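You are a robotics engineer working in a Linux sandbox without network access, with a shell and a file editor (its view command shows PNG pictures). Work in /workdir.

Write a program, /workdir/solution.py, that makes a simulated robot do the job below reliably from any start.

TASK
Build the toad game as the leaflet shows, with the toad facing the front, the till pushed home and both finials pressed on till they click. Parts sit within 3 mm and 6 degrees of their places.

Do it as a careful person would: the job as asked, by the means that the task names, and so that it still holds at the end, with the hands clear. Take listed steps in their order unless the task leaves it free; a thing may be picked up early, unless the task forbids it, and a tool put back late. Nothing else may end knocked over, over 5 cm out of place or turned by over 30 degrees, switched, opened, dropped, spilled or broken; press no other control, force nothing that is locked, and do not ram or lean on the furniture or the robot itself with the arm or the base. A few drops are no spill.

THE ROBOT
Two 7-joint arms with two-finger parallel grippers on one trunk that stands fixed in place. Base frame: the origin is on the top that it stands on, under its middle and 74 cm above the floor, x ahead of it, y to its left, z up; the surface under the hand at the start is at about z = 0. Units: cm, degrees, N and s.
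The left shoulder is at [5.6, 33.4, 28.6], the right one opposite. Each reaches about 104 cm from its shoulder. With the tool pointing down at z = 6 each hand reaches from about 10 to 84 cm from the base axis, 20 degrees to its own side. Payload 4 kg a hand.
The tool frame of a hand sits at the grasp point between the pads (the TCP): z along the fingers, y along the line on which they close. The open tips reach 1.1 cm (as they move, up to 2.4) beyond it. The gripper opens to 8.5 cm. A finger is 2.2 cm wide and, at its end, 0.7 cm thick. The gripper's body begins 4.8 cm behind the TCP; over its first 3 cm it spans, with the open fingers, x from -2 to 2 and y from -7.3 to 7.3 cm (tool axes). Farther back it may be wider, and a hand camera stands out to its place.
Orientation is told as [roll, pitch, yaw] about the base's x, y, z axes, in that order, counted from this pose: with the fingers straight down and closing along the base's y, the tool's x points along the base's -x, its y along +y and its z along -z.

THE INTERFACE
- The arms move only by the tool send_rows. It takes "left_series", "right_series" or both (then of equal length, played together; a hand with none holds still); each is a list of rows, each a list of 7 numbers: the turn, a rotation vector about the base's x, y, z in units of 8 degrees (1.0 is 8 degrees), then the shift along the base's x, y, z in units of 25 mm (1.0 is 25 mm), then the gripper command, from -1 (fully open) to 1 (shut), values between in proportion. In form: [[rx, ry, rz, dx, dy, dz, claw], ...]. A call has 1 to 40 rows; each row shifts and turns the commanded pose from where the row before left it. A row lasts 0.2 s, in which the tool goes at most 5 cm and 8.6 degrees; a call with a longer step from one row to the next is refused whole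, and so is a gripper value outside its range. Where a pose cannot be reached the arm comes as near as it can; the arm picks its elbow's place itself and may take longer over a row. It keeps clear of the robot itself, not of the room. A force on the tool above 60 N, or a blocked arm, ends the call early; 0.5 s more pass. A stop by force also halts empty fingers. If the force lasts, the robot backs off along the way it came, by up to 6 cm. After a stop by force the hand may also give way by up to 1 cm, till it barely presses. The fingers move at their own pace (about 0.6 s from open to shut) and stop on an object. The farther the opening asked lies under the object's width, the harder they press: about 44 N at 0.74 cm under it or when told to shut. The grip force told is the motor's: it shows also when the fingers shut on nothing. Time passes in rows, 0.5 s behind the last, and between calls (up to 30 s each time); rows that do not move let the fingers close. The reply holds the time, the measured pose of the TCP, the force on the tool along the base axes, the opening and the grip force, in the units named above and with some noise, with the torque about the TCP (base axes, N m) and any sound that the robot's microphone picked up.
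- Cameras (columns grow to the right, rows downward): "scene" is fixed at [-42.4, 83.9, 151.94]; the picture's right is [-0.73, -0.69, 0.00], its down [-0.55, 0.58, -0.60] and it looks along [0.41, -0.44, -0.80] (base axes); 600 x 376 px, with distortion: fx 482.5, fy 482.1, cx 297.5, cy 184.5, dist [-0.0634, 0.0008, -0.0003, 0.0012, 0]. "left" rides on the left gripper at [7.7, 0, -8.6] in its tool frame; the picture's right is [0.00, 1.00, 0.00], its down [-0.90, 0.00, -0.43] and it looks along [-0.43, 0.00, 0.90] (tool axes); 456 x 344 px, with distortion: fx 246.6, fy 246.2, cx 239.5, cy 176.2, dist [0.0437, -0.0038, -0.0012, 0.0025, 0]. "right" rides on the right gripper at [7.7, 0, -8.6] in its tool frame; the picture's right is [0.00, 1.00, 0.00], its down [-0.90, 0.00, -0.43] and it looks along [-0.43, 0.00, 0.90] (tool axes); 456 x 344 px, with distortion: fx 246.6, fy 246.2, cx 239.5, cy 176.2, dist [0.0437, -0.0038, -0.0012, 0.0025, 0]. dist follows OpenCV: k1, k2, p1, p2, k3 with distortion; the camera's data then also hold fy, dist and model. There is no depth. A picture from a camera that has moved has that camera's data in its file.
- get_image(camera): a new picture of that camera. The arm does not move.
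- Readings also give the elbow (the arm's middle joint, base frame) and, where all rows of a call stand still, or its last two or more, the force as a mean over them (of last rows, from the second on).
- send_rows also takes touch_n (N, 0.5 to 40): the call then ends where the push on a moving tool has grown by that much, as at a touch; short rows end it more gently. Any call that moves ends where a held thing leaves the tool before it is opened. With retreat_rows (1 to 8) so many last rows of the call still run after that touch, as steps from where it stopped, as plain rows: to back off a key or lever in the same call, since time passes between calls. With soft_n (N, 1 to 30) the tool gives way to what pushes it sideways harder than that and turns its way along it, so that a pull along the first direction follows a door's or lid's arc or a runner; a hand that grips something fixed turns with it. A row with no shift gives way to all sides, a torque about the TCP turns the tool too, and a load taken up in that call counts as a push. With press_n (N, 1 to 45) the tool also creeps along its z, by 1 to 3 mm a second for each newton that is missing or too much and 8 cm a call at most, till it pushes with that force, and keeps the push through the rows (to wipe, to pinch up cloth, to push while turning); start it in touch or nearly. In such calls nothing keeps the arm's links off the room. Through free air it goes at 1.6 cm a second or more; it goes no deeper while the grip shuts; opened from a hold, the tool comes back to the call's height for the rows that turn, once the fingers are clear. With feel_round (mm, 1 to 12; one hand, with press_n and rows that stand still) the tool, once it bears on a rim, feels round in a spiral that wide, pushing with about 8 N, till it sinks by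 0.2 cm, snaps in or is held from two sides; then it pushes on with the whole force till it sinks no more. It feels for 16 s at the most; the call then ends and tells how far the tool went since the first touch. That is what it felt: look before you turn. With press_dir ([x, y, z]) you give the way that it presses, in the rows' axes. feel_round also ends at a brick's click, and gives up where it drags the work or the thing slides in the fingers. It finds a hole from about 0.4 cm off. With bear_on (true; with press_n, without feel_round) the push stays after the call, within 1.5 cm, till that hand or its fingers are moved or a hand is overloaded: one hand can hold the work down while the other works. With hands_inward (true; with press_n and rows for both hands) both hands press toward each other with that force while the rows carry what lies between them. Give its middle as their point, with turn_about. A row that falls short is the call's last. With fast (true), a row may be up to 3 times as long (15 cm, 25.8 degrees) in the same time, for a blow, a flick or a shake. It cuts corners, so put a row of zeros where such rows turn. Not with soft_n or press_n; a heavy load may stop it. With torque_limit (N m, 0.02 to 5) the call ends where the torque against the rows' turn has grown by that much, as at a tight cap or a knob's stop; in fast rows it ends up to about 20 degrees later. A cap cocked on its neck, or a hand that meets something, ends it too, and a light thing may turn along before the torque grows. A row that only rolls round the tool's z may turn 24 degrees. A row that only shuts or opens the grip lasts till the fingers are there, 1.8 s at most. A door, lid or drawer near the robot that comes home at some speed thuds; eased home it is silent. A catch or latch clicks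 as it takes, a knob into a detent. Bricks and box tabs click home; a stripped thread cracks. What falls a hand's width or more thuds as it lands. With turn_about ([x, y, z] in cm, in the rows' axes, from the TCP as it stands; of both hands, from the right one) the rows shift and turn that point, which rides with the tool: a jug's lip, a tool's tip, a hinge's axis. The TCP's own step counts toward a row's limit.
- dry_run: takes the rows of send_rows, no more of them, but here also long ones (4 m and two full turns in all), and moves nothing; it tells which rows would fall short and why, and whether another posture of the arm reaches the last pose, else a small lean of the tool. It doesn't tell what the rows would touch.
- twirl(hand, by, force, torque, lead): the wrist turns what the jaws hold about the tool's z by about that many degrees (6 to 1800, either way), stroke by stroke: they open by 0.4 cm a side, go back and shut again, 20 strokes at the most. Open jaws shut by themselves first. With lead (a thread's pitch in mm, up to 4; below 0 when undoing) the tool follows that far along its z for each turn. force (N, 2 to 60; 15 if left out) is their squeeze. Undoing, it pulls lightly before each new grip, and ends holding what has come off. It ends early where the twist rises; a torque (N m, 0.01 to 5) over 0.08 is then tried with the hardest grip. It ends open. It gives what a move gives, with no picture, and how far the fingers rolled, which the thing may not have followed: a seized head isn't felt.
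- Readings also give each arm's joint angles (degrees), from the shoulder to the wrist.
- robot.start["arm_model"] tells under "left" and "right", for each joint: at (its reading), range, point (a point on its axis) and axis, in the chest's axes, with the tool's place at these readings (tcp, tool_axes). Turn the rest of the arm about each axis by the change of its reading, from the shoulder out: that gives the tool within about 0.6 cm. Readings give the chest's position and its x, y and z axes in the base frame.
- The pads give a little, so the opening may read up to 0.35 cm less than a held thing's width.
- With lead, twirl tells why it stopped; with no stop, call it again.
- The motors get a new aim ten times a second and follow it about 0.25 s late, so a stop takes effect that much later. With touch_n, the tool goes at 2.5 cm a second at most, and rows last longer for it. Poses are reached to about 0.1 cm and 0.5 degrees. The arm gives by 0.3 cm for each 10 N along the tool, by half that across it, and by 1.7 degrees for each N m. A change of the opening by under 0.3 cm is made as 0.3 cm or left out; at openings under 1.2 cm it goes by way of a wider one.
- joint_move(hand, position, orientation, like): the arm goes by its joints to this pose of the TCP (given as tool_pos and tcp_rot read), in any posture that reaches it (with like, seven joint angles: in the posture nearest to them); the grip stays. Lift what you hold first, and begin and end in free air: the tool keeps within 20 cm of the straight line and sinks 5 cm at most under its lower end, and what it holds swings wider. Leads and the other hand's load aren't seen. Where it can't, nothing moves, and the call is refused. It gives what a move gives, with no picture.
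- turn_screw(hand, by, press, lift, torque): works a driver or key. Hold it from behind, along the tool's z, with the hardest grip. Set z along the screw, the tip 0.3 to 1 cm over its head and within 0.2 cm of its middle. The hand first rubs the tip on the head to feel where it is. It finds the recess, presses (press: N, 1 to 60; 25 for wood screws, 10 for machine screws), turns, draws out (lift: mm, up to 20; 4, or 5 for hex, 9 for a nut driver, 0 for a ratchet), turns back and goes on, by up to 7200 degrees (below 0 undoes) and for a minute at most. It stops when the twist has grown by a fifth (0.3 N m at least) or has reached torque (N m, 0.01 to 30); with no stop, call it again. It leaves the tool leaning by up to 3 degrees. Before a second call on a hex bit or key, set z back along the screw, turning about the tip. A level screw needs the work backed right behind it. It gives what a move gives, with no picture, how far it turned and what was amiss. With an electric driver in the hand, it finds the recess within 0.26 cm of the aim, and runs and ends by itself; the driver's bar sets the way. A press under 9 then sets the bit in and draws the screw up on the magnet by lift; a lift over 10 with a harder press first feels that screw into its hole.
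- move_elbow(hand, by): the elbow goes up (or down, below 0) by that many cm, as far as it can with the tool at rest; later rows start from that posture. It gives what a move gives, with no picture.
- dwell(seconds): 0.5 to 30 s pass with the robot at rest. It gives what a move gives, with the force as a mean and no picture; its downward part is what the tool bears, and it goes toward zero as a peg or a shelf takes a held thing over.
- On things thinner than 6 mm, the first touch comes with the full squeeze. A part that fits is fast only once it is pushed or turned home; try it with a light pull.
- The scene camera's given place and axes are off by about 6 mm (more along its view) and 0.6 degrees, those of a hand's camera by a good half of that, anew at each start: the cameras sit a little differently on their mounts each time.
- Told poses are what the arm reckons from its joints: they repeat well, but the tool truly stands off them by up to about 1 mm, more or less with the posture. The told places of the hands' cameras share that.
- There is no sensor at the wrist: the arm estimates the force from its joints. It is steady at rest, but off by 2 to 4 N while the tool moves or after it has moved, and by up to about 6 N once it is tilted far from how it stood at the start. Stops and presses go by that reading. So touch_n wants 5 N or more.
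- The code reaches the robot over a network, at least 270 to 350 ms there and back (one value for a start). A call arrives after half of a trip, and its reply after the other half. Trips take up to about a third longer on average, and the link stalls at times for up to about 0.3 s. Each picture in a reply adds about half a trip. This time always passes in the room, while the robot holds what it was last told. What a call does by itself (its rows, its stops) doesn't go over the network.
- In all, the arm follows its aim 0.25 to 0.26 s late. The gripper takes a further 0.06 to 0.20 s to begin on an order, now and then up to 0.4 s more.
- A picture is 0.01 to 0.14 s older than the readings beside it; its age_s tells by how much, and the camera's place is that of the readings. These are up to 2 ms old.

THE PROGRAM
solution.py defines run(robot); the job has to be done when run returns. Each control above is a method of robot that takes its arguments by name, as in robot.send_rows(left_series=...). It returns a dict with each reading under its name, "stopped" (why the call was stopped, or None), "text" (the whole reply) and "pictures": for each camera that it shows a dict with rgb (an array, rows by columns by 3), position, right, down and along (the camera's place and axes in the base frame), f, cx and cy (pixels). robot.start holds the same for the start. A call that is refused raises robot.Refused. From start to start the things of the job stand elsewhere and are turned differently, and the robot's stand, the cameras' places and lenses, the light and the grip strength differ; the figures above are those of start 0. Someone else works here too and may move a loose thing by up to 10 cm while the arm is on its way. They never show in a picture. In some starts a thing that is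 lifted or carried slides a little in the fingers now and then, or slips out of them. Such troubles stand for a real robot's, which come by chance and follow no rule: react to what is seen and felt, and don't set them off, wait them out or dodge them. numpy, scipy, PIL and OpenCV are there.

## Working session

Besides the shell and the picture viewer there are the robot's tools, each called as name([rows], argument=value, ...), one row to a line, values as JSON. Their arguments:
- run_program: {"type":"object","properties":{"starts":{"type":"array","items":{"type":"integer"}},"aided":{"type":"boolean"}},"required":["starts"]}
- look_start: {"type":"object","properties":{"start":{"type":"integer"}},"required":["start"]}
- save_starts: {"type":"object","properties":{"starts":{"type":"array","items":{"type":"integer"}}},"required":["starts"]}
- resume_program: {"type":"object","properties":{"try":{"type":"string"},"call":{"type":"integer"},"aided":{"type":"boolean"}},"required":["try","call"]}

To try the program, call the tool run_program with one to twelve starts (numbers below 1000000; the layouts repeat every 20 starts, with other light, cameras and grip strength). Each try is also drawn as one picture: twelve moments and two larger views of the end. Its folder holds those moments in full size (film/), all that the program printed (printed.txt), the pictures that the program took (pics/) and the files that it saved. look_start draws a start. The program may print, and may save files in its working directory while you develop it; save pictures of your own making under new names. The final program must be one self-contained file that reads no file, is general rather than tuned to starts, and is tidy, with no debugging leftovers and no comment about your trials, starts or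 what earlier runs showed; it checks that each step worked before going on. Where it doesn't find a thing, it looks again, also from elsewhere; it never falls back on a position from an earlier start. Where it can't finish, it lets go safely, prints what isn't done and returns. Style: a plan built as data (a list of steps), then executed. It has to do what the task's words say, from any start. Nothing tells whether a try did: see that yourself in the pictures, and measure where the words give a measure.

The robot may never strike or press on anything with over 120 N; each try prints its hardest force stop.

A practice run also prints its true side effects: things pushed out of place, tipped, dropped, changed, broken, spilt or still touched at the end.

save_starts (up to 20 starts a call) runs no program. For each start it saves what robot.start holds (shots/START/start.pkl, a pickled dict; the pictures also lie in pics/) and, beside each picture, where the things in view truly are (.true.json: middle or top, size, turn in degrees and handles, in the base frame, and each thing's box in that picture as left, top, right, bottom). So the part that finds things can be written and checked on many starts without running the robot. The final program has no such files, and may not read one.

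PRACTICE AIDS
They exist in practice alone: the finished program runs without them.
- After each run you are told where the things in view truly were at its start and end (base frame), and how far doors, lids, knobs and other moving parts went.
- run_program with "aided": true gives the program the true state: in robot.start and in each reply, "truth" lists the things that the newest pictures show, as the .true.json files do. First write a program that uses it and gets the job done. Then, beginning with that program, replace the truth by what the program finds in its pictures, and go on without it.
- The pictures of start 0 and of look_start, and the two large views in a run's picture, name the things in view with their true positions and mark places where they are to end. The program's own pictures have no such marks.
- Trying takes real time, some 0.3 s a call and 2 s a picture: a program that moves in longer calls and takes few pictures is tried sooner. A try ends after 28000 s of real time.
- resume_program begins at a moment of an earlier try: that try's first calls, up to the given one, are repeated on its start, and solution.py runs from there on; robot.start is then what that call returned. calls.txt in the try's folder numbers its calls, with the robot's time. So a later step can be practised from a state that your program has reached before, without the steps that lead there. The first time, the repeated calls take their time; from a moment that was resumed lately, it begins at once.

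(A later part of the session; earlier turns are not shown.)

```bash
cd /workdir && cat src/d_view.py
```

```text
# ---------------------------------------------------------------------------
# Pictures
# ---------------------------------------------------------------------------

# Each material is a line of tones (log red/green, log blue/green), counted from
# the deck's cream, and the width of that line. Gloss draws a tone toward grey.
MATERIALS = {
    "cream": ([(-0.03, 0.08), (0.07, -0.12)], 0.06),
    "wood": ([(0.24, -0.12), (0.42, -0.5)], 0.06),
    "table": ([(0.3, 0.2), (0.68, -0.22), (0.87, -0.85)], 0.09),
    "brass": ([(0.25, -0.8), (0.5, -1.3), (0.9, -2.2), (0.9, -1.45), (1.4, -1.2)], 0.12),
    "green": ([(-0.6, 0.1), (-0.8, -0.35), (-1.5, -0.25)], 0.18),
    "red": ([(1.0, 0.4), (1.5, 0), (2.4, 0)], 0.15),
    "grey": ([(-0.1, 0.42), (-0.2, 0.55)], 0.1)}
LOOKS = {"tray": "wood", "paper": "grey", "pad": "grey", "red fold": "red", "wood fold": "wood", "rim": "cream"}
CREAM = np.array([0.2, -0.62])
TONE_STEP, TONE_LIMIT = 0.025, 2.5


def material_table():
    """For each tone, the chance of each material."""
    axis = np.arange(-TONE_LIMIT, TONE_LIMIT + TONE_STEP, TONE_STEP)
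    tones = np.stack(np.meshgrid(axis, axis, indexing="ij"), -1)
    scores = []
    for line, width in MATERIALS.values():
        points = np.vstack([np.linspace(a, b, 12) for a, b in zip(line, line[1:])])
        scores.append((1 + (length(tones[:, :, None] - points).min(2) / width) ** 2 / 6) ** -4)
    return np.float32(scores / np.sum(scores, 0))


MATERIAL_TABLE = material_table()


def small_motion(values):
    """A shift (three values) and a turn (three more) as one pose."""
    return shift(values[:3]) @ turn(values[3:6])


def sample(image, pixels):
    """The image's values at pixel places given as rows x columns x 2; zero outside."""
    return cv2.remap(image, pixels.astype(np.float32), None, cv2.INTER_LINEAR)


def fill(canvas, corners, value):
    outline = cv2.convexHull(np.int32(np.clip(corners, -4000, 4000) * 16))
    cv2.fillConvexPoly(canvas, outline, value, shift=4)


def camera_pose(picture):
    pose = shift(picture["position"])
    pose[:3, :3] = Rotation.from_matrix(np.array([picture["right"], picture["down"], picture["along"]]).T).as_matrix()
    return pose


class Camera:
    """What is known of a hand camera: its told mount, that mount's error and its colour cast."""

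    def __init__(self, picture, tool):
        self.mount = inv(tool) @ camera_pose(picture)
        self.error, self.cream = np.eye(4), CREAM


class View:
    """One picture from a hand camera, with the hand as it then stood."""

    def __init__(self, picture, camera, gap, reading):
        self.camera, self.told, self.gap, self.reading = camera, camera_pose(picture), gap, reading
        self.focal = np.array([picture["f"], picture.get("fy", picture["f"])])
        self.centre = np.array([picture["cx"], picture["cy"]])
        self.dist = np.array(picture.get("dist", np.zeros(5)), float)
        self.light = cv2.GaussianBlur(((picture["rgb"].astype(np.float32) + 0.5) / 256) ** 2.2, (0, 0), 0.6)
        logs = np.log(self.light + 0.002)
        self.tones = logs[..., [0, 2]] - logs[..., [1]]
        self.develop()

    def develop(self):
        """Applies the camera's calibration and sorts the pixels by material."""
        self.pose, self.tool = self.told @ self.camera.error, self.told @ inv(self.camera.mount)
        self.eye, self.hand = self.pose[:3, 3], [Body(shape, self.tool) for shape in gripper_shapes(round(self.gap, 1))]
        cells = np.rint((np.clip(self.tones - self.camera.cream, -TONE_LIMIT, TONE_LIMIT) + TONE_LIMIT) / TONE_STEP)
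        chance = dict(zip(MATERIALS, MATERIAL_TABLE[:, cells[..., 0].astype(int), cells[..., 1].astype(int)]))
        brightness = self.light[..., 1]
        deck = np.average(brightness, weights=chance["cream"] * brightness + 1e-9)
        chance["dark"] = 1 / (1 + (brightness / np.float32(0.25 * deck)) ** 4)
        chance["cream"] = chance["cream"] * (1 - chance["dark"])
        total = self.light.sum(2)
        chance["rim"] = 1 / (1 + (0.35 * cv2.dilate(cv2.blur(total, (3, 3)), np.ones((11, 11), np.uint8)) / total) ** 4)
        chance["red fold"], chance["wood fold"] = chance["red"], chance["wood"] + chance["table"] + chance["brass"]
        chance["paper"] = chance["grey"] * np.clip(brightness / 0.1 - 1, 0, 1)
        darkest = cv2.erode(cv2.blur(brightness, (3, 3)), np.ones((25, 25), np.uint8))
        chance["pad"] = (0.3 + 0.7 * chance["grey"]) / (1 + (1.8 * darkest / brightness) ** 6)
        chance["tray"] = chance["wood"] + chance["brass"] + chance["red"]
        glaring = np.clip(10 * self.light[..., 0] - 7.5, 0, 1)
        murky = (1 - chance["green"]) / (1 + (brightness / 0.009) ** 4)
        chance["brass"] = np.maximum(chance["brass"], 0.45 * np.maximum(glaring, murky))    # these may be brass too
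        self.chance = chance
        self.open = 1 - self.covered(patches(self.hand), 3)

    def project(self, points):
        local = (points - self.eye) @ self.pose[:3, :3]
        x, y = np.clip(np.moveaxis(local[..., :2] / np.maximum(local[..., 2:], 1e-3), -1, 0), -3, 3)
        k1, k2, p1, p2, k3 = self.dist
        r = np.minimum(x * x + y * y, 2)
        gain = 1 + r * (k1 + r * (k2 + r * k3))
        return np.stack([x * gain + 2 * p1 * x * y + p2 * (r + 2 * x * x),
                         y * gain + 2 * p2 * x * y + p1 * (r + 2 * y * y)], -1) * self.focal + self.centre

    def covered(self, solids, margin):
        """One where these solids, grown by some pixels, show in the picture, else zero."""
        canvas = np.zeros(self.light.shape[:2], np.float32)
        for solid in solids:
            if np.min((solid.points - self.eye) @ self.pose[:3, 2]) > 1:
                fill(canvas, self.project(solid.points), 1.0)
        return cv2.dilate(canvas, np.ones((2 * margin + 1,) * 2, np.uint8))


# ---------------------------------------------------------------------------
# Finding things by their coloured silhouettes
# ---------------------------------------------------------------------------

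Match = namedtuple("Match", "score share seen pose")


class Evidence:
    """What some views show round a place, laid out on a level grid through it.

    Pixels that the hand or the given solids cover count neither for nor against anything.
    """

    def __init__(self, views, solids, middle, half, cell):
        self.middle, self.cell = np.array(middle, float), cell
        self.half = np.ceil(np.broadcast_to(half, 2) / cell).astype(int)
        xs, ys = (np.arange(-n, n + 1) * cell for n in self.half)
        self.grid = np.stack(np.meshgrid(xs, ys, 0.0), -1)[:, :, 0] + middle
        self.layers = []
        for view in views:
            pixels = view.project(self.grid)
            known = sample(view.open * (1 - view.covered(solids, 1)), pixels)
            if known.any():
                self.layers.append((view, pixels, known, {}))

    @staticmethod
    def votes(layer, colour):
        view, pixels, known, cache = layer
        if colour not in cache:
            cache[colour] = known * (1.75 * sample(view.chance[colour], pixels) - 0.75)
        return cache[colour]

    def agreed(self, colour):
        """Where the views agree on this colour."""
        votes = sum(self.votes(layer, colour) for layer in self.layers)
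        seen = sum(layer[2] for layer in self.layers)
        return np.uint8(votes > np.maximum(0.4 * seen, 0.4) * np.ones(self.grid.shape[:2]))

    def blobs(self, colour, area):
        """Middles of the patches of this colour, the largest first."""
        _, _, stats, middles = cv2.connectedComponentsWithStats(self.agreed(colour))
        areas = stats[:, cv2.CC_STAT_AREA] * self.cell ** 2
        return [self.middle + np.r_[(middles[label] - self.half) * self.cell, 0]
                for label in 1 + np.argsort(-areas[1:]) if areas[label] > area]

    def match(self, group, pose, colours, span):
        """Slides a group of bodies from a pose by up to span; gives the best fit of their colours."""
        drawing = patches(Body(shape, pose @ place) for shape, place in group)
        corners = np.vstack([patch.points for patch in drawing])
        ends = np.cumsum([len(patch.points) for patch in drawing])[:-1]
        steps = np.ceil(np.broadcast_to(span, 2) / self.cell).astype(int)
        total, stencils = np.zeros(2 * steps[::-1] + 1, np.float32), []
        for layer in self.layers:
            eye = layer[0].eye
            cast = eye + (corners - eye) * (eye[2] - self.middle[2]) / np.maximum(eye[2] - corners[:, 2:], 1)
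            cells = (cast - self.middle)[:, :2] / self.cell + self.half
            low = np.maximum(np.floor(cells.min(0)), steps).astype(int)
            high = np.minimum(np.ceil(cells.max(0)) + 1, 2 * self.half + 1 - steps).astype(int)
            if np.any(high <= low):
                continue
            canvas = np.zeros(3 * (high - low)[::-1], np.uint8)
            for patch, corners_here in zip(drawing, np.split(3 * (cells - low) + 1, ends)):
                if patch.normal is None or patch.normal @ (eye - patch.points[0]) > 0:
                    fill(canvas, corners_here, colours.index(patch.colour) + 1 if patch.colour in colours else 0)
            canvas = canvas[1::3, 1::3]
            window = np.s_[low[1] - steps[1]:high[1] + steps[1], low[0] - steps[0]:high[0] + steps[0]]
            for number, colour in enumerate(colours, 1):
                stencil = np.float32(canvas == number)
                if stencil.any():
                    total += cv2.matchTemplate(self.votes(layer, colour)[window], stencil, cv2.TM_CCORR)
            stencils.append((layer[2][window], canvas > 0))
        row, column = np.unravel_index(total.argmax(), total.shape)
        seen = sum(known[row:, column:][:len(used), :len(used.T)][used].sum() for known, used in stencils)
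        whole = max((used.sum() for _, used in stencils), default=0)
        slid = shift(*(np.array([column, row]) - steps) * self.cell, 0) @ pose
        return Match(total.max() * self.cell ** 2, total.max() / (seen + 1), seen / (whole + 1), slid)


# ---------------------------------------------------------------------------
# Measuring things by their edges
# ---------------------------------------------------------------------------

# A shape in a view. Its pose is placing(values), for the values that are to be measured.
Sighting = namedtuple("Sighting", "shape view placing blockers")
Outline = namedtuple("Outline", "points pixels normals weights")
Measure = namedtuple("Measure", "values doubts support")


def outline(shape, pose, view, blockers):
    """Points where a view shows a shape against another colour, or a fold of it; with pixels, normals, colours."""
    edges, eye = shape.edges, apply(inv(pose), view.eye)
    rays = eye - edges.points
    facing = np.sort([(unit(rays) * normals).sum(1) for normals in (edges.first, edges.second)], axis=0)
    sharp = (edges.first * edges.second).sum(1) < 0.5
    folds = sharp & (facing[0] > 0.12) & np.isin(edges.colours, ("red", "wood"))
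    edges = edges._replace(colours=np.char.add(edges.colours, np.where(folds, " fold", "")))
    chosen = np.flatnonzero(folds | (facing[0] * facing[1] < 0))
    pixels = view.project(apply(pose, edges.points[chosen]))
    chosen = chosen[np.all((pixels > 5) & (pixels < np.array(view.light.shape[1::-1]) - 6), axis=1)]
    points, tangents, first, second, colours = (column[chosen] for column in edges)
    across = np.cross(rays[chosen], tangents)
    beside = points + 0.006 * across * np.sign((across * (first + second)).sum(1, keepdims=True))
    hits = [other.entry(apply(inv(place), view.eye), apply(inv(place) @ pose, np.vstack([points, beside])))
            for other, place in [Body(shape, pose), *blockers]]
    shares, met = (np.array(column) for column in zip(*hits))
    backdrop = np.where(np.isfinite(shares.min(0)), met[shares.argmin(0), np.arange(2 * len(points))], "")
    ranges = length(rays[chosen])
    clear = (shares.min(0)[:len(points)] > 1 - 0.06 / ranges) & (backdrop[len(points):] != colours)
    clear &= length(across) > 0.2 * ranges
    pixels, ahead, outside = (view.project(apply(pose, places[clear])) for places in (
        points, points + 0.01 * tangents, beside))
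    normals = unit((ahead - pixels)[:, ::-1] * (1, -1))
    normals *= np.sign(((outside - pixels) * normals).sum(1, keepdims=True))
    return points[clear], pixels, normals, colours[clear]


def trace(shape, pose, view, blockers, reach):
    """Looks across the expected outline, so many pixels each way, for the edge of the thing's colour."""
    points, pixels, normals, colours = outline(shape, pose, view, blockers)
    offsets, weights = np.zeros(len(points)), np.zeros(len(points))
    steps = np.arange(-reach - 2.5, reach + 2.6, 0.5)
    for colour in set(colours):
        own = colours == colour
        places = pixels[own, None] + steps[:, None] * normals[own, None]
        light, chance = sample(view.light, places), sample(view.chance[colour], places)
        tone = np.exp(np.insert(MATERIALS[LOOKS.get(colour, colour)][0][1] + view.camera.cream, 1, 0))
        rise = light[:, 2:] - light[:, :-2]
        fold = colour.endswith("fold")
        shading = 0.6 if fold else 0.75
        rise = length(rise - shading * (rise @ unit(tone))[..., None] * unit(tone))[:, 3:-3]
        before, peak, after = rise[:, :-2], rise[:, 1:-1], rise[:, 2:]
        fitting = (0.05 + chance[:, :-10]) * (chance[:, 10:] if fold else 1.1 - chance[:, 10:])
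        merit = (peak >= before) * (peak > after) * peak * fitting * (1 - 0.4 * (steps[5:-5] / reach) ** 2)
        best = np.arange(len(merit)), merit.argmax(1)
        bend = np.minimum(before[best] - 2 * peak[best] + after[best], -1e-9)
        offsets[own] = steps[5:-5][best[1]] + np.clip(0.25 * (before[best] - after[best]) / bend, -0.25, 0.25)
        grain = 0.0015 + 0.01 * light.mean((1, 2))
        weights[own] = (merit[best] > 0) * fitting[best] / (1 + (grain / (peak[best] + 1e-9)) ** 2)
    return Outline(points, pixels + offsets[:, None] * normals, normals, weights)


def measure(sightings, spreads, reaches=(5, 2.5, 1.5)):
    """The values at which the shapes' outlines lie on the pictures' edges.

    The spreads tell how far each value is expected to lie from zero.
    """
    spreads = np.array(spreads, float)
    free = np.flatnonzero(spreads)
    values = np.zeros(len(spreads))
    for reach in reaches:
        traces = [trace(shape, placing(values), view, blockers, reach) for shape, view, placing, blockers in sightings]

        def misses(trial):
            return np.concatenate([((s.view.project(apply(s.placing(trial), t.points)) - t.pixels) * t.normals).sum(1)
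                                   for s, t in zip(sightings, traces)])

        miss = misses(values)
        slopes = np.array([misses(values + 0.01 * step) - miss for step in np.diag(spreads)[free]]).T / 0.01
        trust = np.concatenate([t.weights * 300 / (20 + t.weights.sum()) for t in traces])
        change = np.zeros(len(free))
        for width in np.geomspace(reach, 0.25 * reach, 6):
            closeness = 1 / (1 + ((miss + slopes @ change) / width) ** 2) ** 2
            weighted = slopes.T * trust * closeness
            normal = weighted @ slopes + np.eye(len(free))
            change = np.linalg.solve(normal, -weighted @ miss - values[free] / spreads[free])
        values[free] += change * spreads[free]
    doubts = np.zeros(len(spreads))
    doubts[free] = np.sqrt(np.diag(inv(normal))) * spreads[free]
    near = np.abs(miss + slopes @ change) < 1
    return Measure(values, doubts, np.concatenate([t.weights for t in traces])[near].sum() / (len(miss) + 5))


def nudged(body, values):
    """A body's pose after a small motion about its middle, along the base's axes."""
    return about(apply(body.pose, body.shape.middle), small_motion(values)) @ body.pose


def shown(view, error):
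    """How things seem to move if a view's camera is off by a small motion."""
    return view.pose @ inv(view.pose @ small_motion(error))


def settle(body, views, spreads, blockers=(), reaches=(5, 2.5, 1.5)):
    """A body's pose as its edges in the views give it, and how well they support it.

    Several views also tell what is left of the error in the camera's bearing.
    """
    def placing(view, values):
        return shown(view, np.r_[0, 0, 0, values[6:], 0]) @ nudged(body, values)

    sightings = [Sighting(body.shape, view, partial(placing, view), [*view.hand, *blockers]) for view in views]
    bearing = 0.2 if len(views) > 1 else 0
    found = measure(sightings, [*spreads, bearing, bearing], reaches)
    return nudged(body, found.values), found


def follow_wall(shape, view, held, pads, blockers):
    """A wall's pose in the tool frame, in which it may have slid or pivoted; and how well the view supports it.

    The hand sees it edge on, with glare along it: the edges across it fix the pose, those along it only check it.
    """
    points, _, normals, _ = outline(shape, view.tool @ held, view, blockers)
    if len(points) < 8:
        return held, 0
    logs, across = np.log(view.light + 0.05), np.abs(normals[:, 1]) > 0.7
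    rises = [length(cv2.Sobel(logs, -1, *order)) for order in ((0, 1), (1, 0))]
    rows, columns = (rise / (rise + 1.2) for rise in rises)
    columns = cv2.dilate(columns, np.ones((1, 3), np.uint8))
    weights = np.where(across, 0.25, 3 / max(1, np.sum(~across)))
    best = np.zeros(3)
    for spans in (np.s_[-0.2:0.21:0.1, -0.4:2.6:0.1, -12:12.1:0.5],
                  np.s_[-0.12:0.13:0.03, -0.15:0.16:0.025, -0.75:0.8:0.125]):
        trials = best + np.mgrid[spans].reshape(3, -1).T
        pivots = Rotation.from_rotvec(trials[:, 2:] * Y, degrees=True).as_matrix()
        moved = (apply(held, points) - pads) @ pivots.transpose(0, 2, 1) + pads + (trials[:, :2] @ [X, Z])[:, None]
        pixels = view.project(apply(view.tool, moved))
        support = np.where(across, sample(rows, pixels), sample(columns, pixels)) @ weights
        doubt = 0.12 * np.log1p(np.sum((trials * (10, 10, 1)) ** 2, axis=1)) + 7 * trials[:, 0] ** 2
        best = trials[np.argmax(support - doubt)]
    return about(pads, shift(best[0], 0, best[1]) @ turn(Y, best[2])) @ held, support.max() / weights.sum()


def follow_till(shape, view, held, pads, blockers):
    """The same for the till, whose edges show well enough to be traced from a number of guesses."""
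    def fit(start, reaches):
        def moved(values):
            return about(pads, small_motion(values)) @ start

        sighting = Sighting(shape, view, lambda values: view.tool @ moved(values), blockers)
        found = measure([sighting], (0.15, 0.03, 0.15, 0.1, 1.5, 0.1), reaches)
        return moved(found.values), found.support

    def merit(found):
        pose, support = found
        return support - 0.1 * length(apply(pose @ inv(held), pads) - pads) - 0.01 * apart(pose, held)[1]

    starts = [about(pads, shift(-slide * view.tool[2, :3]) @ turn(Y, pivot)) @ held
              for slide in (0, 0.4, 0.8, 1.4) for pivot in (0, -4, 4, -9, 9, -15, 15)]
    return fit(max((fit(start, (5, 2.5)) for start in starts), key=merit)[0], (2.5, 1.5))


def calibrate(camera, views, cabinet):
    """Finds a camera's mount error and colour cast, and the cabinet's pose. False if the views disagree.

    The cabinet fixes the camera's bearing from afar, the hand's own pads from close by.
    """
    def cabinet_pose(number, values):
        arm_error = np.r_[values[12:15], 0, 0, 0] + values[15 + 6 * number:][:6]
        return shown(views[number], values[6:12] + arm_error) @ nudged(cabinet, values)

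    def pads_pose(view, values):
        return shown(view, values[6:12]) @ view.tool

    far = [Sighting(CABINET, view, partial(cabinet_pose, number), view.hand) for number, view in enumerate(views)]
    near = [Sighting(PADS, view, partial(pads_pose, view), ()) for view in views]
    spreads = [1, 1, 0, 0, 0, 3] + [0.4] * 6 + [0.12] * 3 + [0.04] * 6 * len(views)
    for sightings, reaches in (far, (9, 6, 3)), (far + near, (7, 5, 3, 2, 1.5)):
        found = measure(sightings, spreads, reaches)
        if found.support < 0.4:
            return False
        cabinet.pose, camera.error = nudged(cabinet, found.values), camera.error @ small_motion(found.values[6:12])
        for view in views:
            view.develop()
    deck = apply(cabinet.pose, [[(x, y, DECK) for x in np.linspace(-4, 4, 9) for y in (-8, -2, -1, 0, 6, 7, 8)]])
    tones = np.vstack([sample(view.tones, view.project(deck))[sample(view.open, view.project(deck)) > 0.99]
                       for view in views])
    camera.cream = np.median(tones, axis=0)
    for view in views:
        view.develop()
    return True
```

```bash
cd /workdir && cat src/l_arm.py src/m_plan.py
```

```text
# ---------------------------------------------------------------------------
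# One arm
# ---------------------------------------------------------------------------

OPEN, SHUT = 8.5, 0.0
EMPTY = 0.25    # the opening under which the fingers hold nothing
TOUCH = 7       # the force that counts as a touch


class Setback(Exception):
    """Something didn't go as planned."""


def raised(pose, height):
    """The pose, lifted to at least this height."""
    return shift(0, 0, max(0, height - pose[2, 3])) @ pose


def between(start, goal, pace):
    """Poses that lead from one pose to another in steps of a row."""
    distance, angle = apart(start, goal)
    count = int(np.ceil(max(distance / pace, angle / 7.5, 1)))
    return [blend(start, goal, share) for share in np.arange(1, count + 1) / count]


class Arm:
    """Moves a hand and keeps its latest readings.

    `tool` is the measured pose and `sent` the pose that the arm has been told to hold.
    A part in the hand is `part`, held by `grip`.
    """

    def __init__(self, robot, side):
        self.robot, self.side = robot, side
        self.outward = 1 if side == "left" else -1
        self.opening, self.parked = OPEN, False
        self.part = self.grip = self.other = None
        self.offset = np.zeros(3)
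        self.read(robot.start)
        chest = shift(robot.start["chest position"])
        chest[:3, :3] = np.array(robot.start["chest axes"]).T
        self.chain = Chain(robot.start["arm_model"][side], chest)
        self.camera = Camera(robot.start["pictures"][side], self.tool)

    def read(self, reply, sent=None):
        self.tool = shift(reply[f"{self.side}_tool_pos"] + self.offset)
        self.tool[:3, :3] = Rotation.from_euler("xyz", reply[f"{self.side}_tcp_rot"], degrees=True).as_matrix()
        self.sent = self.tool = self.tool @ DOWN
        self.angles, self.elbow = np.array(reply[f"{self.side}_joint angles"]), np.array(reply[f"{self.side}_elbow"])
        self.gap, self.force = reply[f"{self.side}_finger_gap"], np.array(reply[f"{self.side}_ft_force"])
        self.stopped = reply["stopped"]
        self.heard = " ".join(line for line in reply["text"].splitlines() if line.startswith("heard"))
        if sent is not None and not self.stopped and self.at(sent, 0.25, 0.7):
            self.sent = shift((self.tool - sent)[:3, 3] / 2) @ sent
        if self.part:
            self.part.pose = self.tool @ inv(self.grip.tool)
            if self.gap < EMPTY:
                name, self.part.lost, self.part = self.part.kind.name, True, None
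                raise Setback(f"the {name} slipped out of the fingers")

    def look(self):
        return View(self.robot.get_image(camera=self.side)["pictures"][self.side], self.camera, self.gap, self.tool)

    def reconcile(self, views):
        """The tool's readings are off by a fixed shift. Views with the hand turned tell it from the camera's mount."""
        rows = np.vstack([np.c_[view.reading[:3, :3], X, Y] for view in views])
        answer = np.linalg.lstsq(rows, np.ravel([(view.told - view.reading)[:3, 3] for view in views]), rcond=None)[0]
        turns = Rotation.from_matrix([view.reading[:3, :3].T @ view.told[:3, :3] for view in views])
        self.camera.mount = shift(answer[:3]) @ turn(turns.mean().as_rotvec(degrees=True))
        offset = np.r_[answer[3:], 0]
        self.offset, self.tool, self.sent = self.offset + offset, shift(offset) @ self.tool, shift(offset) @ self.sent
        for view in views:
            view.develop()

    def at(self, pose, distance=0.5, angle=1.0):
        return within(self.tool, pose, distance, angle)

    def fits(self, grip):
        """Whether the fingers stand as they do on a part that is so gripped."""
        return abs(self.gap - grip.width + 0.05) < (0.45 if grip.rough else 0.22)

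    def play(self, poses, **options):
        """Sends the hand through poses that lie a row apart. False if it was stopped or fell short."""
        for first in range(0, len(poses), 40):
            chunk = poses[first:first + 40]
            rows = [[*(rotvec(b @ inv(a)) / 8).tolist(), *((b - a)[:3, 3] / 2.5).tolist(), 1 - 2 * self.opening / OPEN]
                    for a, b in zip([self.sent] + chunk, chunk)]
            self.read(self.robot.send_rows(**{f"{self.side}_series": rows}, **options), chunk[-1])
            if self.stopped or not self.at(chunk[-1], 2, 3):
                return False
        return True

    def glide(self, goal, pace=3.5, **options):
        return self.play(between(self.sent, goal, pace), **options)

    def go(self, goal, pace=3.5, **options):
        """Goes straight to a pose in free air."""
        if self.glide(goal, pace, **options) and not self.at(goal, 0.25) and length(self.force) < TOUCH + 2:
            self.glide(goal, pace, **options)
        if self.stopped or not self.at(goal):
            raise Setback(f"the {self.side} hand didn't get where it was sent")

    def move(self, offset, pace=3.5):
        self.go(shift(offset) @ self.sent, pace)

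    def feel(self, goal, pace=0.4, touch=TOUCH):
        """Goes toward a pose till the hand meets something; a touch that gives way again doesn't count."""
        for _ in range(4):
            before = self.tool
            if self.glide(goal, pace, touch_n=touch) or self.at(before, 0.08):
                break

    def press(self, force, rows=3, **options):
        """Pushes along the tool, then lets the push off."""
        self.play([self.sent] * rows, press_n=force, **options)
        heard = self.heard
        self.glide(self.sent @ shift(0, 0, -0.03 * force - 0.3), 1)
        return heard

    def close_in(self, goal):
        """Goes to a pose nearby as exactly as the arm can. It skips very small steps, hence the detours."""
        self.go(goal, 1.5)
        for _ in range(3):
            error = goal - self.tool
            if length(error[:2, 3]) > 0.06 or abs(error[2, 3]) > 0.1 or abs(rotvec(inv(goal) @ self.tool)[2]) > 0.15:
                self.play([shift(0, 0, 0.2) @ goal @ turn(Z, 0.7), goal])

    def set_fingers(self, opening):
        self.opening = min(opening, OPEN)
        self.play([self.sent])

    def swing(self, goal):
        """Poses that lead straight to the goal, rolling the way that ends in an easy posture; and that posture."""
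        postures = self.chain.postures(goal)
        if not postures:
            raise Setback(f"a place is out of the {self.side} arm's reach")
        posture = min(postures, key=lambda angles: self.chain.strain(angles) + abs(angles[6] - self.angles[6]) / 300)
        unrolled = align(self.sent[:3, 2], goal[:3, 2]) @ self.sent
        unrolled[:3, 3] = goal[:3, 3]
        wanted = posture[6] - self.chain.follow(unrolled, self.angles)[0][6]
        roll = rotvec(inv(unrolled) @ goal)[2]
        roll += 360 * np.round((wanted * self.chain.axes[6] @ self.chain.tool[:3, 2] - roll) / 360)
        distance, angle = apart(self.sent, unrolled)
        shares = np.linspace(0, 1, 2 + int(max(distance / (3.5 if self.part else 4.3), np.hypot(angle, roll) / 7.4)))
        return [blend(self.sent, unrolled, share) @ turn(Z, roll * share) for share in shares], posture

    def strain(self, tool):
        """How awkward a pose is for this arm."""
        postures = self.chain.postures(tool)
        return self.chain.strain(postures[0]) + max(0, -self.outward * tool[1, 3]) / 25 if postures else np.inf

    def cramped(self, posture):
        return self.chain.strain(self.angles) > self.chain.strain(posture) + 1.2

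    def twisted(self):
        """Whether the shoulder is wound so far from rest that rows would soon meet a joint's limit."""
        return abs(self.angles[2] - Chain.REST[2]) > 95 or abs(self.angles[0]) > 135

    def rearrange(self, goal, posture):
        """Goes by the joints, to take up an easy posture."""
        orientation = Rotation.from_matrix((goal @ DOWN)[:3, :3]).as_euler("xyz", degrees=True)
        self.read(self.robot.joint_move(hand=self.side, position=goal[:3, 3].tolist(),
                                        orientation=orientation.tolist(), like=posture.tolist()))


# ---------------------------------------------------------------------------
# Choosing grips and ways
# ---------------------------------------------------------------------------

# A way to take or leave a part: its pose and the fingers' opening there. It is
# left on the "table", in its "seat" or in the other "hand", which takes a twin of it by a grip.
Hold = namedtuple("Hold", "cost pose opening place twin grip", defaults=["table", None, None])
Carry = namedtuple("Carry", "cost arm part grip source")
Drag = namedtuple("Drag", "cost arm way landing")
LIFTS = (0.4, 1.5, 3, 6, 10)
OVER_GAME = 24      # a height at which the hand is over the game
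CLEAR_HEIGHT = 34   # and one at which it is over everything with any part
FARTHEST = 32       # how far a hand goes over to the other's side if it must
STEEPEST = 56       # the most that the hand leans near the table
AJAR = 0.8          # how far from home the till is let go
GAP = 0.35          # between a part and the cabinet when they are lined up
SPREAD = 3.0        # the fingers' opening when they drag a wall
MOST_STRAIN = 12


def cheapest(options):
    return min(filter(None, options), key=lambda option: option.cost, default=None)


def hands(tools, gap):
    return [Body(shape, tool) for tool in tools for shape in gripper_shapes(round(gap, 1))]


def room(tools, gap, obstacles, enough=0.6):
    """How far the hand stays from the table and the obstacles at these poses; its body needs more."""
    least = enough
    for shape, margin in zip(gripper_shapes(round(gap, 1)), (0, 0.35)):
        bodies = [Body(shape, tool) for tool in tools]
        least = min(least, clearance(bodies, obstacles, enough + margin) - margin,
                    min(lowest(*body) for body in bodies) - margin)
    return least


def way_out(tool):
    """The steepest direction in which the open fingers leave a part without pushing it."""
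    return unit(Z - tool[2, 1] * tool[:3, 1])


def pinches(shape, pose):
    """Rough grips from above for a part that lies any way: wherever the pads would meet it at opposite points."""
    points, centres = apply(pose, shape.skin), (apply(pose, shape.middle), crown(shape, pose) - 0.4 * Z)
    axes = [turn(Z, yaw)[:3, 1] for yaw in range(0, 360, 15)] + [*pose[:3, :3].T, *-pose[:3, :3].T]
    for centre, axis, lean, side, depth in itertools.product(centres, axes, (0, -25, 25), (0, -0.9, 0.9), (1, 0.2)):
        level = turn(Z, heading(axis) - 90)
        tips = shift(centre) @ align(level[:3, 1], axis) @ level @ turn(Y, lean) @ DOWN @ shift(side, 0, depth)
        local = apply(inv(tips), points)
        local = local[(np.abs(local[:, 0]) < 1) & (local[:, 2] < 0)]
        if len(local) and (width := np.ptp(local[:, 1])) < OPEN - 0.5:
            near, far = (local[way * local[:, 1] > np.max(way * local[:, 1]) - 0.06, ::2] for way in (-1, 1))
            if length(near[:, None] - far).min() < 0.15 * width and max(near[:, 1].min(), far[:, 1].min()) < -0.3:
                tool = tips @ shift(0, local[:, 1].max() - width / 2, -fingertip(width))
                yield Grip(inv(pose) @ tool, width, 3 + width + abs(side) - depth, True)


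class Planner:
    """Finds how a part gets to its seat: straight, or set down or handed over on the way.

    It remembers what it has worked out, so it serves for one state of the scene only.
    """

    def __init__(self, scene, arms, part, step, cabinet):
        self.arms, self.part, self.step, self.cabinet, self.misses = arms, part, step, cabinet, scene.misses
        self.around = scene.bodies(part, scene.furnishing["cabinet"], *scene.fitted.values()) + [Body(STAND, SAME)]
        self.obstacles = self.around + [Body(shape, cabinet @ place) for shape, place in scene.game()]
        self.known = {}

    def remembered(self, work, *arguments):
        key = work.__name__, *(item.round(2).tobytes() if isinstance(item, np.ndarray) else item for item in arguments)
            self.known[key] = work(*arguments)

    def hold(self, arm, pose, grip):
        """How the hand takes or leaves the part at this pose, from above; None if it can't."""
        tool = pose @ grip.tool
        lean = slope(-tool[:3, 2])
        if lean > STEEPEST or room([tool], grip.width, self.obstacles) < 0.06:
            return None
        way = [shift(lift * way_out(tool)) @ tool for lift in LIFTS]
        for play in 0.8, 0.5, 0.3, 0.15:
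            opening = min(grip.width + 2 * play, OPEN)
            free = room(way, opening, self.obstacles + [Body(self.part.shape, pose)])
            if free > min(0.5 * play, 0.25) and room([tool], opening, self.obstacles) > 0.04:
                cost = max(arm.strain(tool), arm.strain(raised(tool, OVER_GAME))) + (lean / 40) ** 2 + 0.3 / free
                cost += sum(1 + (other is arm) for other, miss in self.misses if within(tool, miss, 1, 20))
                return Hold(cost + 2 * abs(tool[2, 1]), pose, opening) if cost < MOST_STRAIN else None
        return None

    def seating(self, arm, grip):
        """The best way to bring the part, so held, into its seat."""
        def option(seat):
            if self.part.shape is not TILL:
                hold = self.hold(arm, self.cabinet @ seat, grip)
                return hold and hold._replace(place="seat")
            way = [self.cabinet @ shift(np.add(self.step.gates[0], (0, y, 0))) @ seat for y in (-GAP, 1, 3, 6 - AJAR)]
            first, last = self.hold(arm, way[0], grip), self.hold(arm, way[-1], grip)
            free = clearance([Body(TILL, pose) for pose in way], self.around, 1)
            if first and last and free > 0.2:
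                return Hold(max(first.cost, last.cost) + 0.3 / free, self.cabinet @ seat, last.opening, "seat")
            return None

        return None if grip.rough else cheapest(option(self.step.seat @ twin) for twin in self.part.kind.twins)

    def can_seat(self):
        return any(self.onward(arm, grip, 1) for arm in self.arms for grip in self.part.kind.grips)

    def spots(self, arm):
        """Free places on an arm's side of the table, the roomy and near ones first."""
        places = np.array(list(itertools.product(range(15, 56, 4), arm.outward * np.arange(-12, 61, 4), [0.0])))
        free = np.min([shape.distance(apply(inv(pose), places + 0.4 * Z)) for shape, pose in self.obstacles], 0)
        feet = np.vstack([apply(pose, shape.corners)[:, :2] for shape, pose in self.obstacles])
        sides = ConvexHull(feet).equations      # the table reaches at least as far as the things on it
        free = np.minimum(free, 4 - np.max(places[:, :2] @ sides[:, :2].T + sides[:, 2], axis=1))
        free -= min(self.part.shape.radius, 6)
        merit = np.minimum(free, 6) - 0.12 * length(places - self.part.middle) - 0.2 * np.abs(places[:, 0] - 39)
        chosen = []
        for index in np.argsort(-merit):
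            if free[index] > 0 and all(length(places[index] - place) > 9 for place in chosen):
                chosen.append(places[index])
        return chosen[:4]

    def layings(self, arm, grip, rotation):
        """Ways to set the part down so turned, each with the pose in which it then comes to rest."""
        kind, rest = self.part.kind, resting(self.part.shape, rotation)
        back = -(rest @ grip.tool)[:3, 2]
        rock = np.clip(slope(back) - 42, 0, kind.steady if slope(rest[:3, 2]) < 1 else 0)
        rocked = shift(0, 0, 0.1) @ resting(kind.shape, turn(unit(np.cross(back, Z)), rock) @ rotation)
        for spot in self.remembered(self.spots, arm) if slope(back) - rock < STEEPEST else []:
            places = [shift(spot) @ turn(Z, angle) for angle in range(0, 360, 45)]
            options = [(self.hold(arm, place @ rocked, grip), place @ rest) for place in places
                       if clearance([Body(kind.shape, place @ rest)], self.obstacles, 1.1) > 1]
            yield from sorted((option for option in options if option[0]), key=lambda option: option[0].cost)

    def staging(self, arm, grip, carries):
        """Where to set down the part, so held, to get it to its seat in so many more carries."""
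        best = None
        for rotation, _ in self.part.kind.rests:
            for hold, landing in itertools.islice(self.layings(arm, grip, rotation), 10):
                if carry := self.remembered(self.carry, landing, carries):
                    best = cheapest([best, hold._replace(cost=hold.cost + carry.cost / 2)])
                    if carry.cost < 3 * carries:
                        break
            if best:
                break
        return best

    def riddance(self, arm, grip):
        """Where to set down the part at all: as it can lie, or else as it hangs from the hand."""
        for rotation, _ in self.part.kind.rests:
            for hold, _ in self.layings(arm, grip, rotation):
                return hold
        hanging, opening = resting(self.part.shape, DOWN @ inv(grip.tool)), min(grip.width + 1.6, OPEN)
        poses = [shift(spot) @ turn(Z, yaw) @ hanging for spot in self.spots(arm) for yaw in range(0, 360, 45)]
        costs = [arm.strain(pose @ grip.tool) - 10 * clearance(hands([pose @ grip.tool], opening), self.obstacles, 1)
                 for pose in poses]
        return cheapest(Hold(cost, pose, opening) for cost, pose in zip(costs, poses))

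    def handover(self, giver, grip):
        """Where to hold out the part so that the other hand takes it by a grip that serves for the seat."""
        taker, opening, options = giver.other, 4.0, []
        giving = hands([grip.tool @ shift(0, 0, -back) for back in (0, 4, 8)], min(grip.width + 1.6, OPEN))
        for wanted, twin in itertools.product(self.part.kind.grips, self.part.kind.twins):
            tool = twin @ wanted.tool
            taking = hands([tool @ shift(0, 0, -back) for back in (0, 4, 8)], opening)
            if not options and self.onward(taker, wanted, 1) and clearance(taking, giving, 2.1) > 2:
                spread = align(tool[:3, 2] - grip.tool[:3, 2], giver.outward * Y)
                for y, roll in itertools.product((-20, 0, 20), range(0, 360, 45)):
                    pose = shift(38, y, 26) @ turn(Y, roll) @ spread @ shift(-self.part.shape.middle)
                    bodies = [Body(shape, pose @ place) for shape, place in [*giving, *taking, (self.part.shape, SAME)]]
                    if min(lowest(*body) for body in bodies) > 5 and clearance(bodies, self.obstacles, 3.1) > 3:
                        cost = giver.strain(pose @ grip.tool) + taker.strain(pose @ tool) + pose[2, :3] @ tool[:3, 2]
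                        options.append(Hold(cost + 4, pose, opening, "hand", twin, wanted))
        return cheapest(option for option in options if option.cost < MOST_STRAIN)

    def onward(self, arm, grip, carries):
        """Where the part, so held, is to go next to be in its seat after so many carries."""
        key = arm, grip.tool.round(2).tobytes(), grip.rough, carries
            self.known[key] = self.seating(arm, grip) if carries == 1 else self.staging(arm, grip, carries - 1)
            if carries == 2 and self.part.shape.radius > 8 and not self.known[key]:
                self.known[key] = self.handover(arm, grip)

    def carry(self, pose, carries):
        """The first of so many carries that take the part from this pose to its seat, or None."""
        takings, best = [], None
        for arm, grip in itertools.product(self.arms, self.part.kind.grips):
            if arm.outward * pose[1, 3] > -15 and (carries > 1 or self.onward(arm, grip, 1)):
                hold = cheapest(self.hold(arm, pose @ twin, grip) for twin in self.part.kind.twins)
                takings += [Carry(hold.cost + grip.effort + arm.parked, arm, self.part, grip, hold)] if hold else []
        for taking in sorted(takings, key=lambda taking: taking.cost):
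            if (not best or carries == 1) and (target := self.onward(taking.arm, taking.grip, carries)):
                best = cheapest([best, taking._replace(cost=taking.cost + target.cost)])
        return best

    def salvage(self):
        """Any way to pick the part up, if only to set it down in the open."""
        kind, pose = self.part.kind, self.part.pose
        takings = [(pose @ twin, grip) for twin in kind.twins for grip in kind.grips]
        takings += [(pose, grip) for grip in pinches(*self.part)]
        holds = [(arm, grip, self.hold(arm, twin, grip)) for twin, grip in takings for arm in self.arms
                 if arm.outward * pose[1, 3] > -FARTHEST]
        return cheapest(Carry(hold.cost + grip.effort, arm, self.part, grip, hold) for arm, grip, hold in holds if hold)

    def slides(self):
        """Ways along which the part can be slid, as lists of motions, the shortest first."""
        (shape, pose), middle = self.part, self.part.middle
        lifted = shift(0, 0, 0.3) @ pose
        overlap = min(clearance([Body(shape, lifted)], self.obstacles, 1), 0) - 0.1
        queue, motions = [(0, [(0, 0, 0)])], {}
        while queue and len(motions) < 12000:
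            distance, places = heapq.heappop(queue)
            x, y, angle = place = places[-1]
            if place not in motions:
                motions[place] = shift(x, y, 0) @ about(middle, turn(Z, 6 * angle))
                if clearance([Body(shape, motions[place] @ lifted)], self.obstacles, 0.1) > overlap:
                    yield [motions[place] for place in places]
                    for step in itertools.product((-1, 0, 1), repeat=3):
                        heapq.heappush(queue, (distance + length(step), places + [tuple(np.add(place, step))]))

    def dragging(self):
        """How two fingertips, pressed on a fallen wall, slide it to the nearest place where it can be gripped."""
        def strain(arm, *tools):
            return max(arm.strain(tool) if arm.outward * tool[1, 3] > 2 - FARTHEST else np.inf for tool in tools)

        def open_to_hand(tool):
            return (clearance(hands([tool], OPEN), self.obstacles, 1.1) > 1
                    and min(strain(arm, tool) for arm in self.arms) < MOST_STRAIN / 2)

        (shape, pose), middle, kind = self.part, self.part.middle, self.part.kind
        up = pose[:3, 1] * np.sign(pose[2, 1])
        if shape not in (BACK_WALL, SIDE_WALL) or slope(up) > 35:
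            return None
        flat = shift(*middle[:2], 0) @ resting(shape, align(up, Z) @ pose)
        takers = [flat @ twin @ grip.tool for twin in kind.twins for grip in kind.grips]
        takers = [tool for tool in takers if slope(-tool[:3, 2]) < 10]
        pressers = [shift(middle + along * pose[:3, 0] + (0.4 + fingertip(SPREAD)) * Z)
                    @ turn(Z, heading(pose[:3, 0]) + roll) @ DOWN for along in (0, -3, 3) for roll in range(0, 360, 90)]
        pressers = [(arm, tool) for tool in pressers for arm in self.arms if strain(arm, tool) < MOST_STRAIN
                    and room([shift(lift * Z) @ tool for lift in LIFTS], SPREAD, self.obstacles) > 0.2]
        for way in self.slides() if pressers else []:
            if (clearance([Body(shape, way[-1] @ flat)], self.obstacles, 0.1) > 0
                    and any(open_to_hand(way[-1] @ tool) for tool in takers)):
                drags = [Drag(strain(arm, tool, way[-1] @ tool) + length(tool[:2, 3] - middle[:2]) / 2,
                              arm, [motion @ tool for motion in way], way[-1] @ flat) for arm, tool in pressers]
                if drag := cheapest(drag for drag in drags
                                    if drag.cost < MOST_STRAIN and room(drag.way, SPREAD, self.obstacles) > 0.2):
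                    return drag
        return None
```

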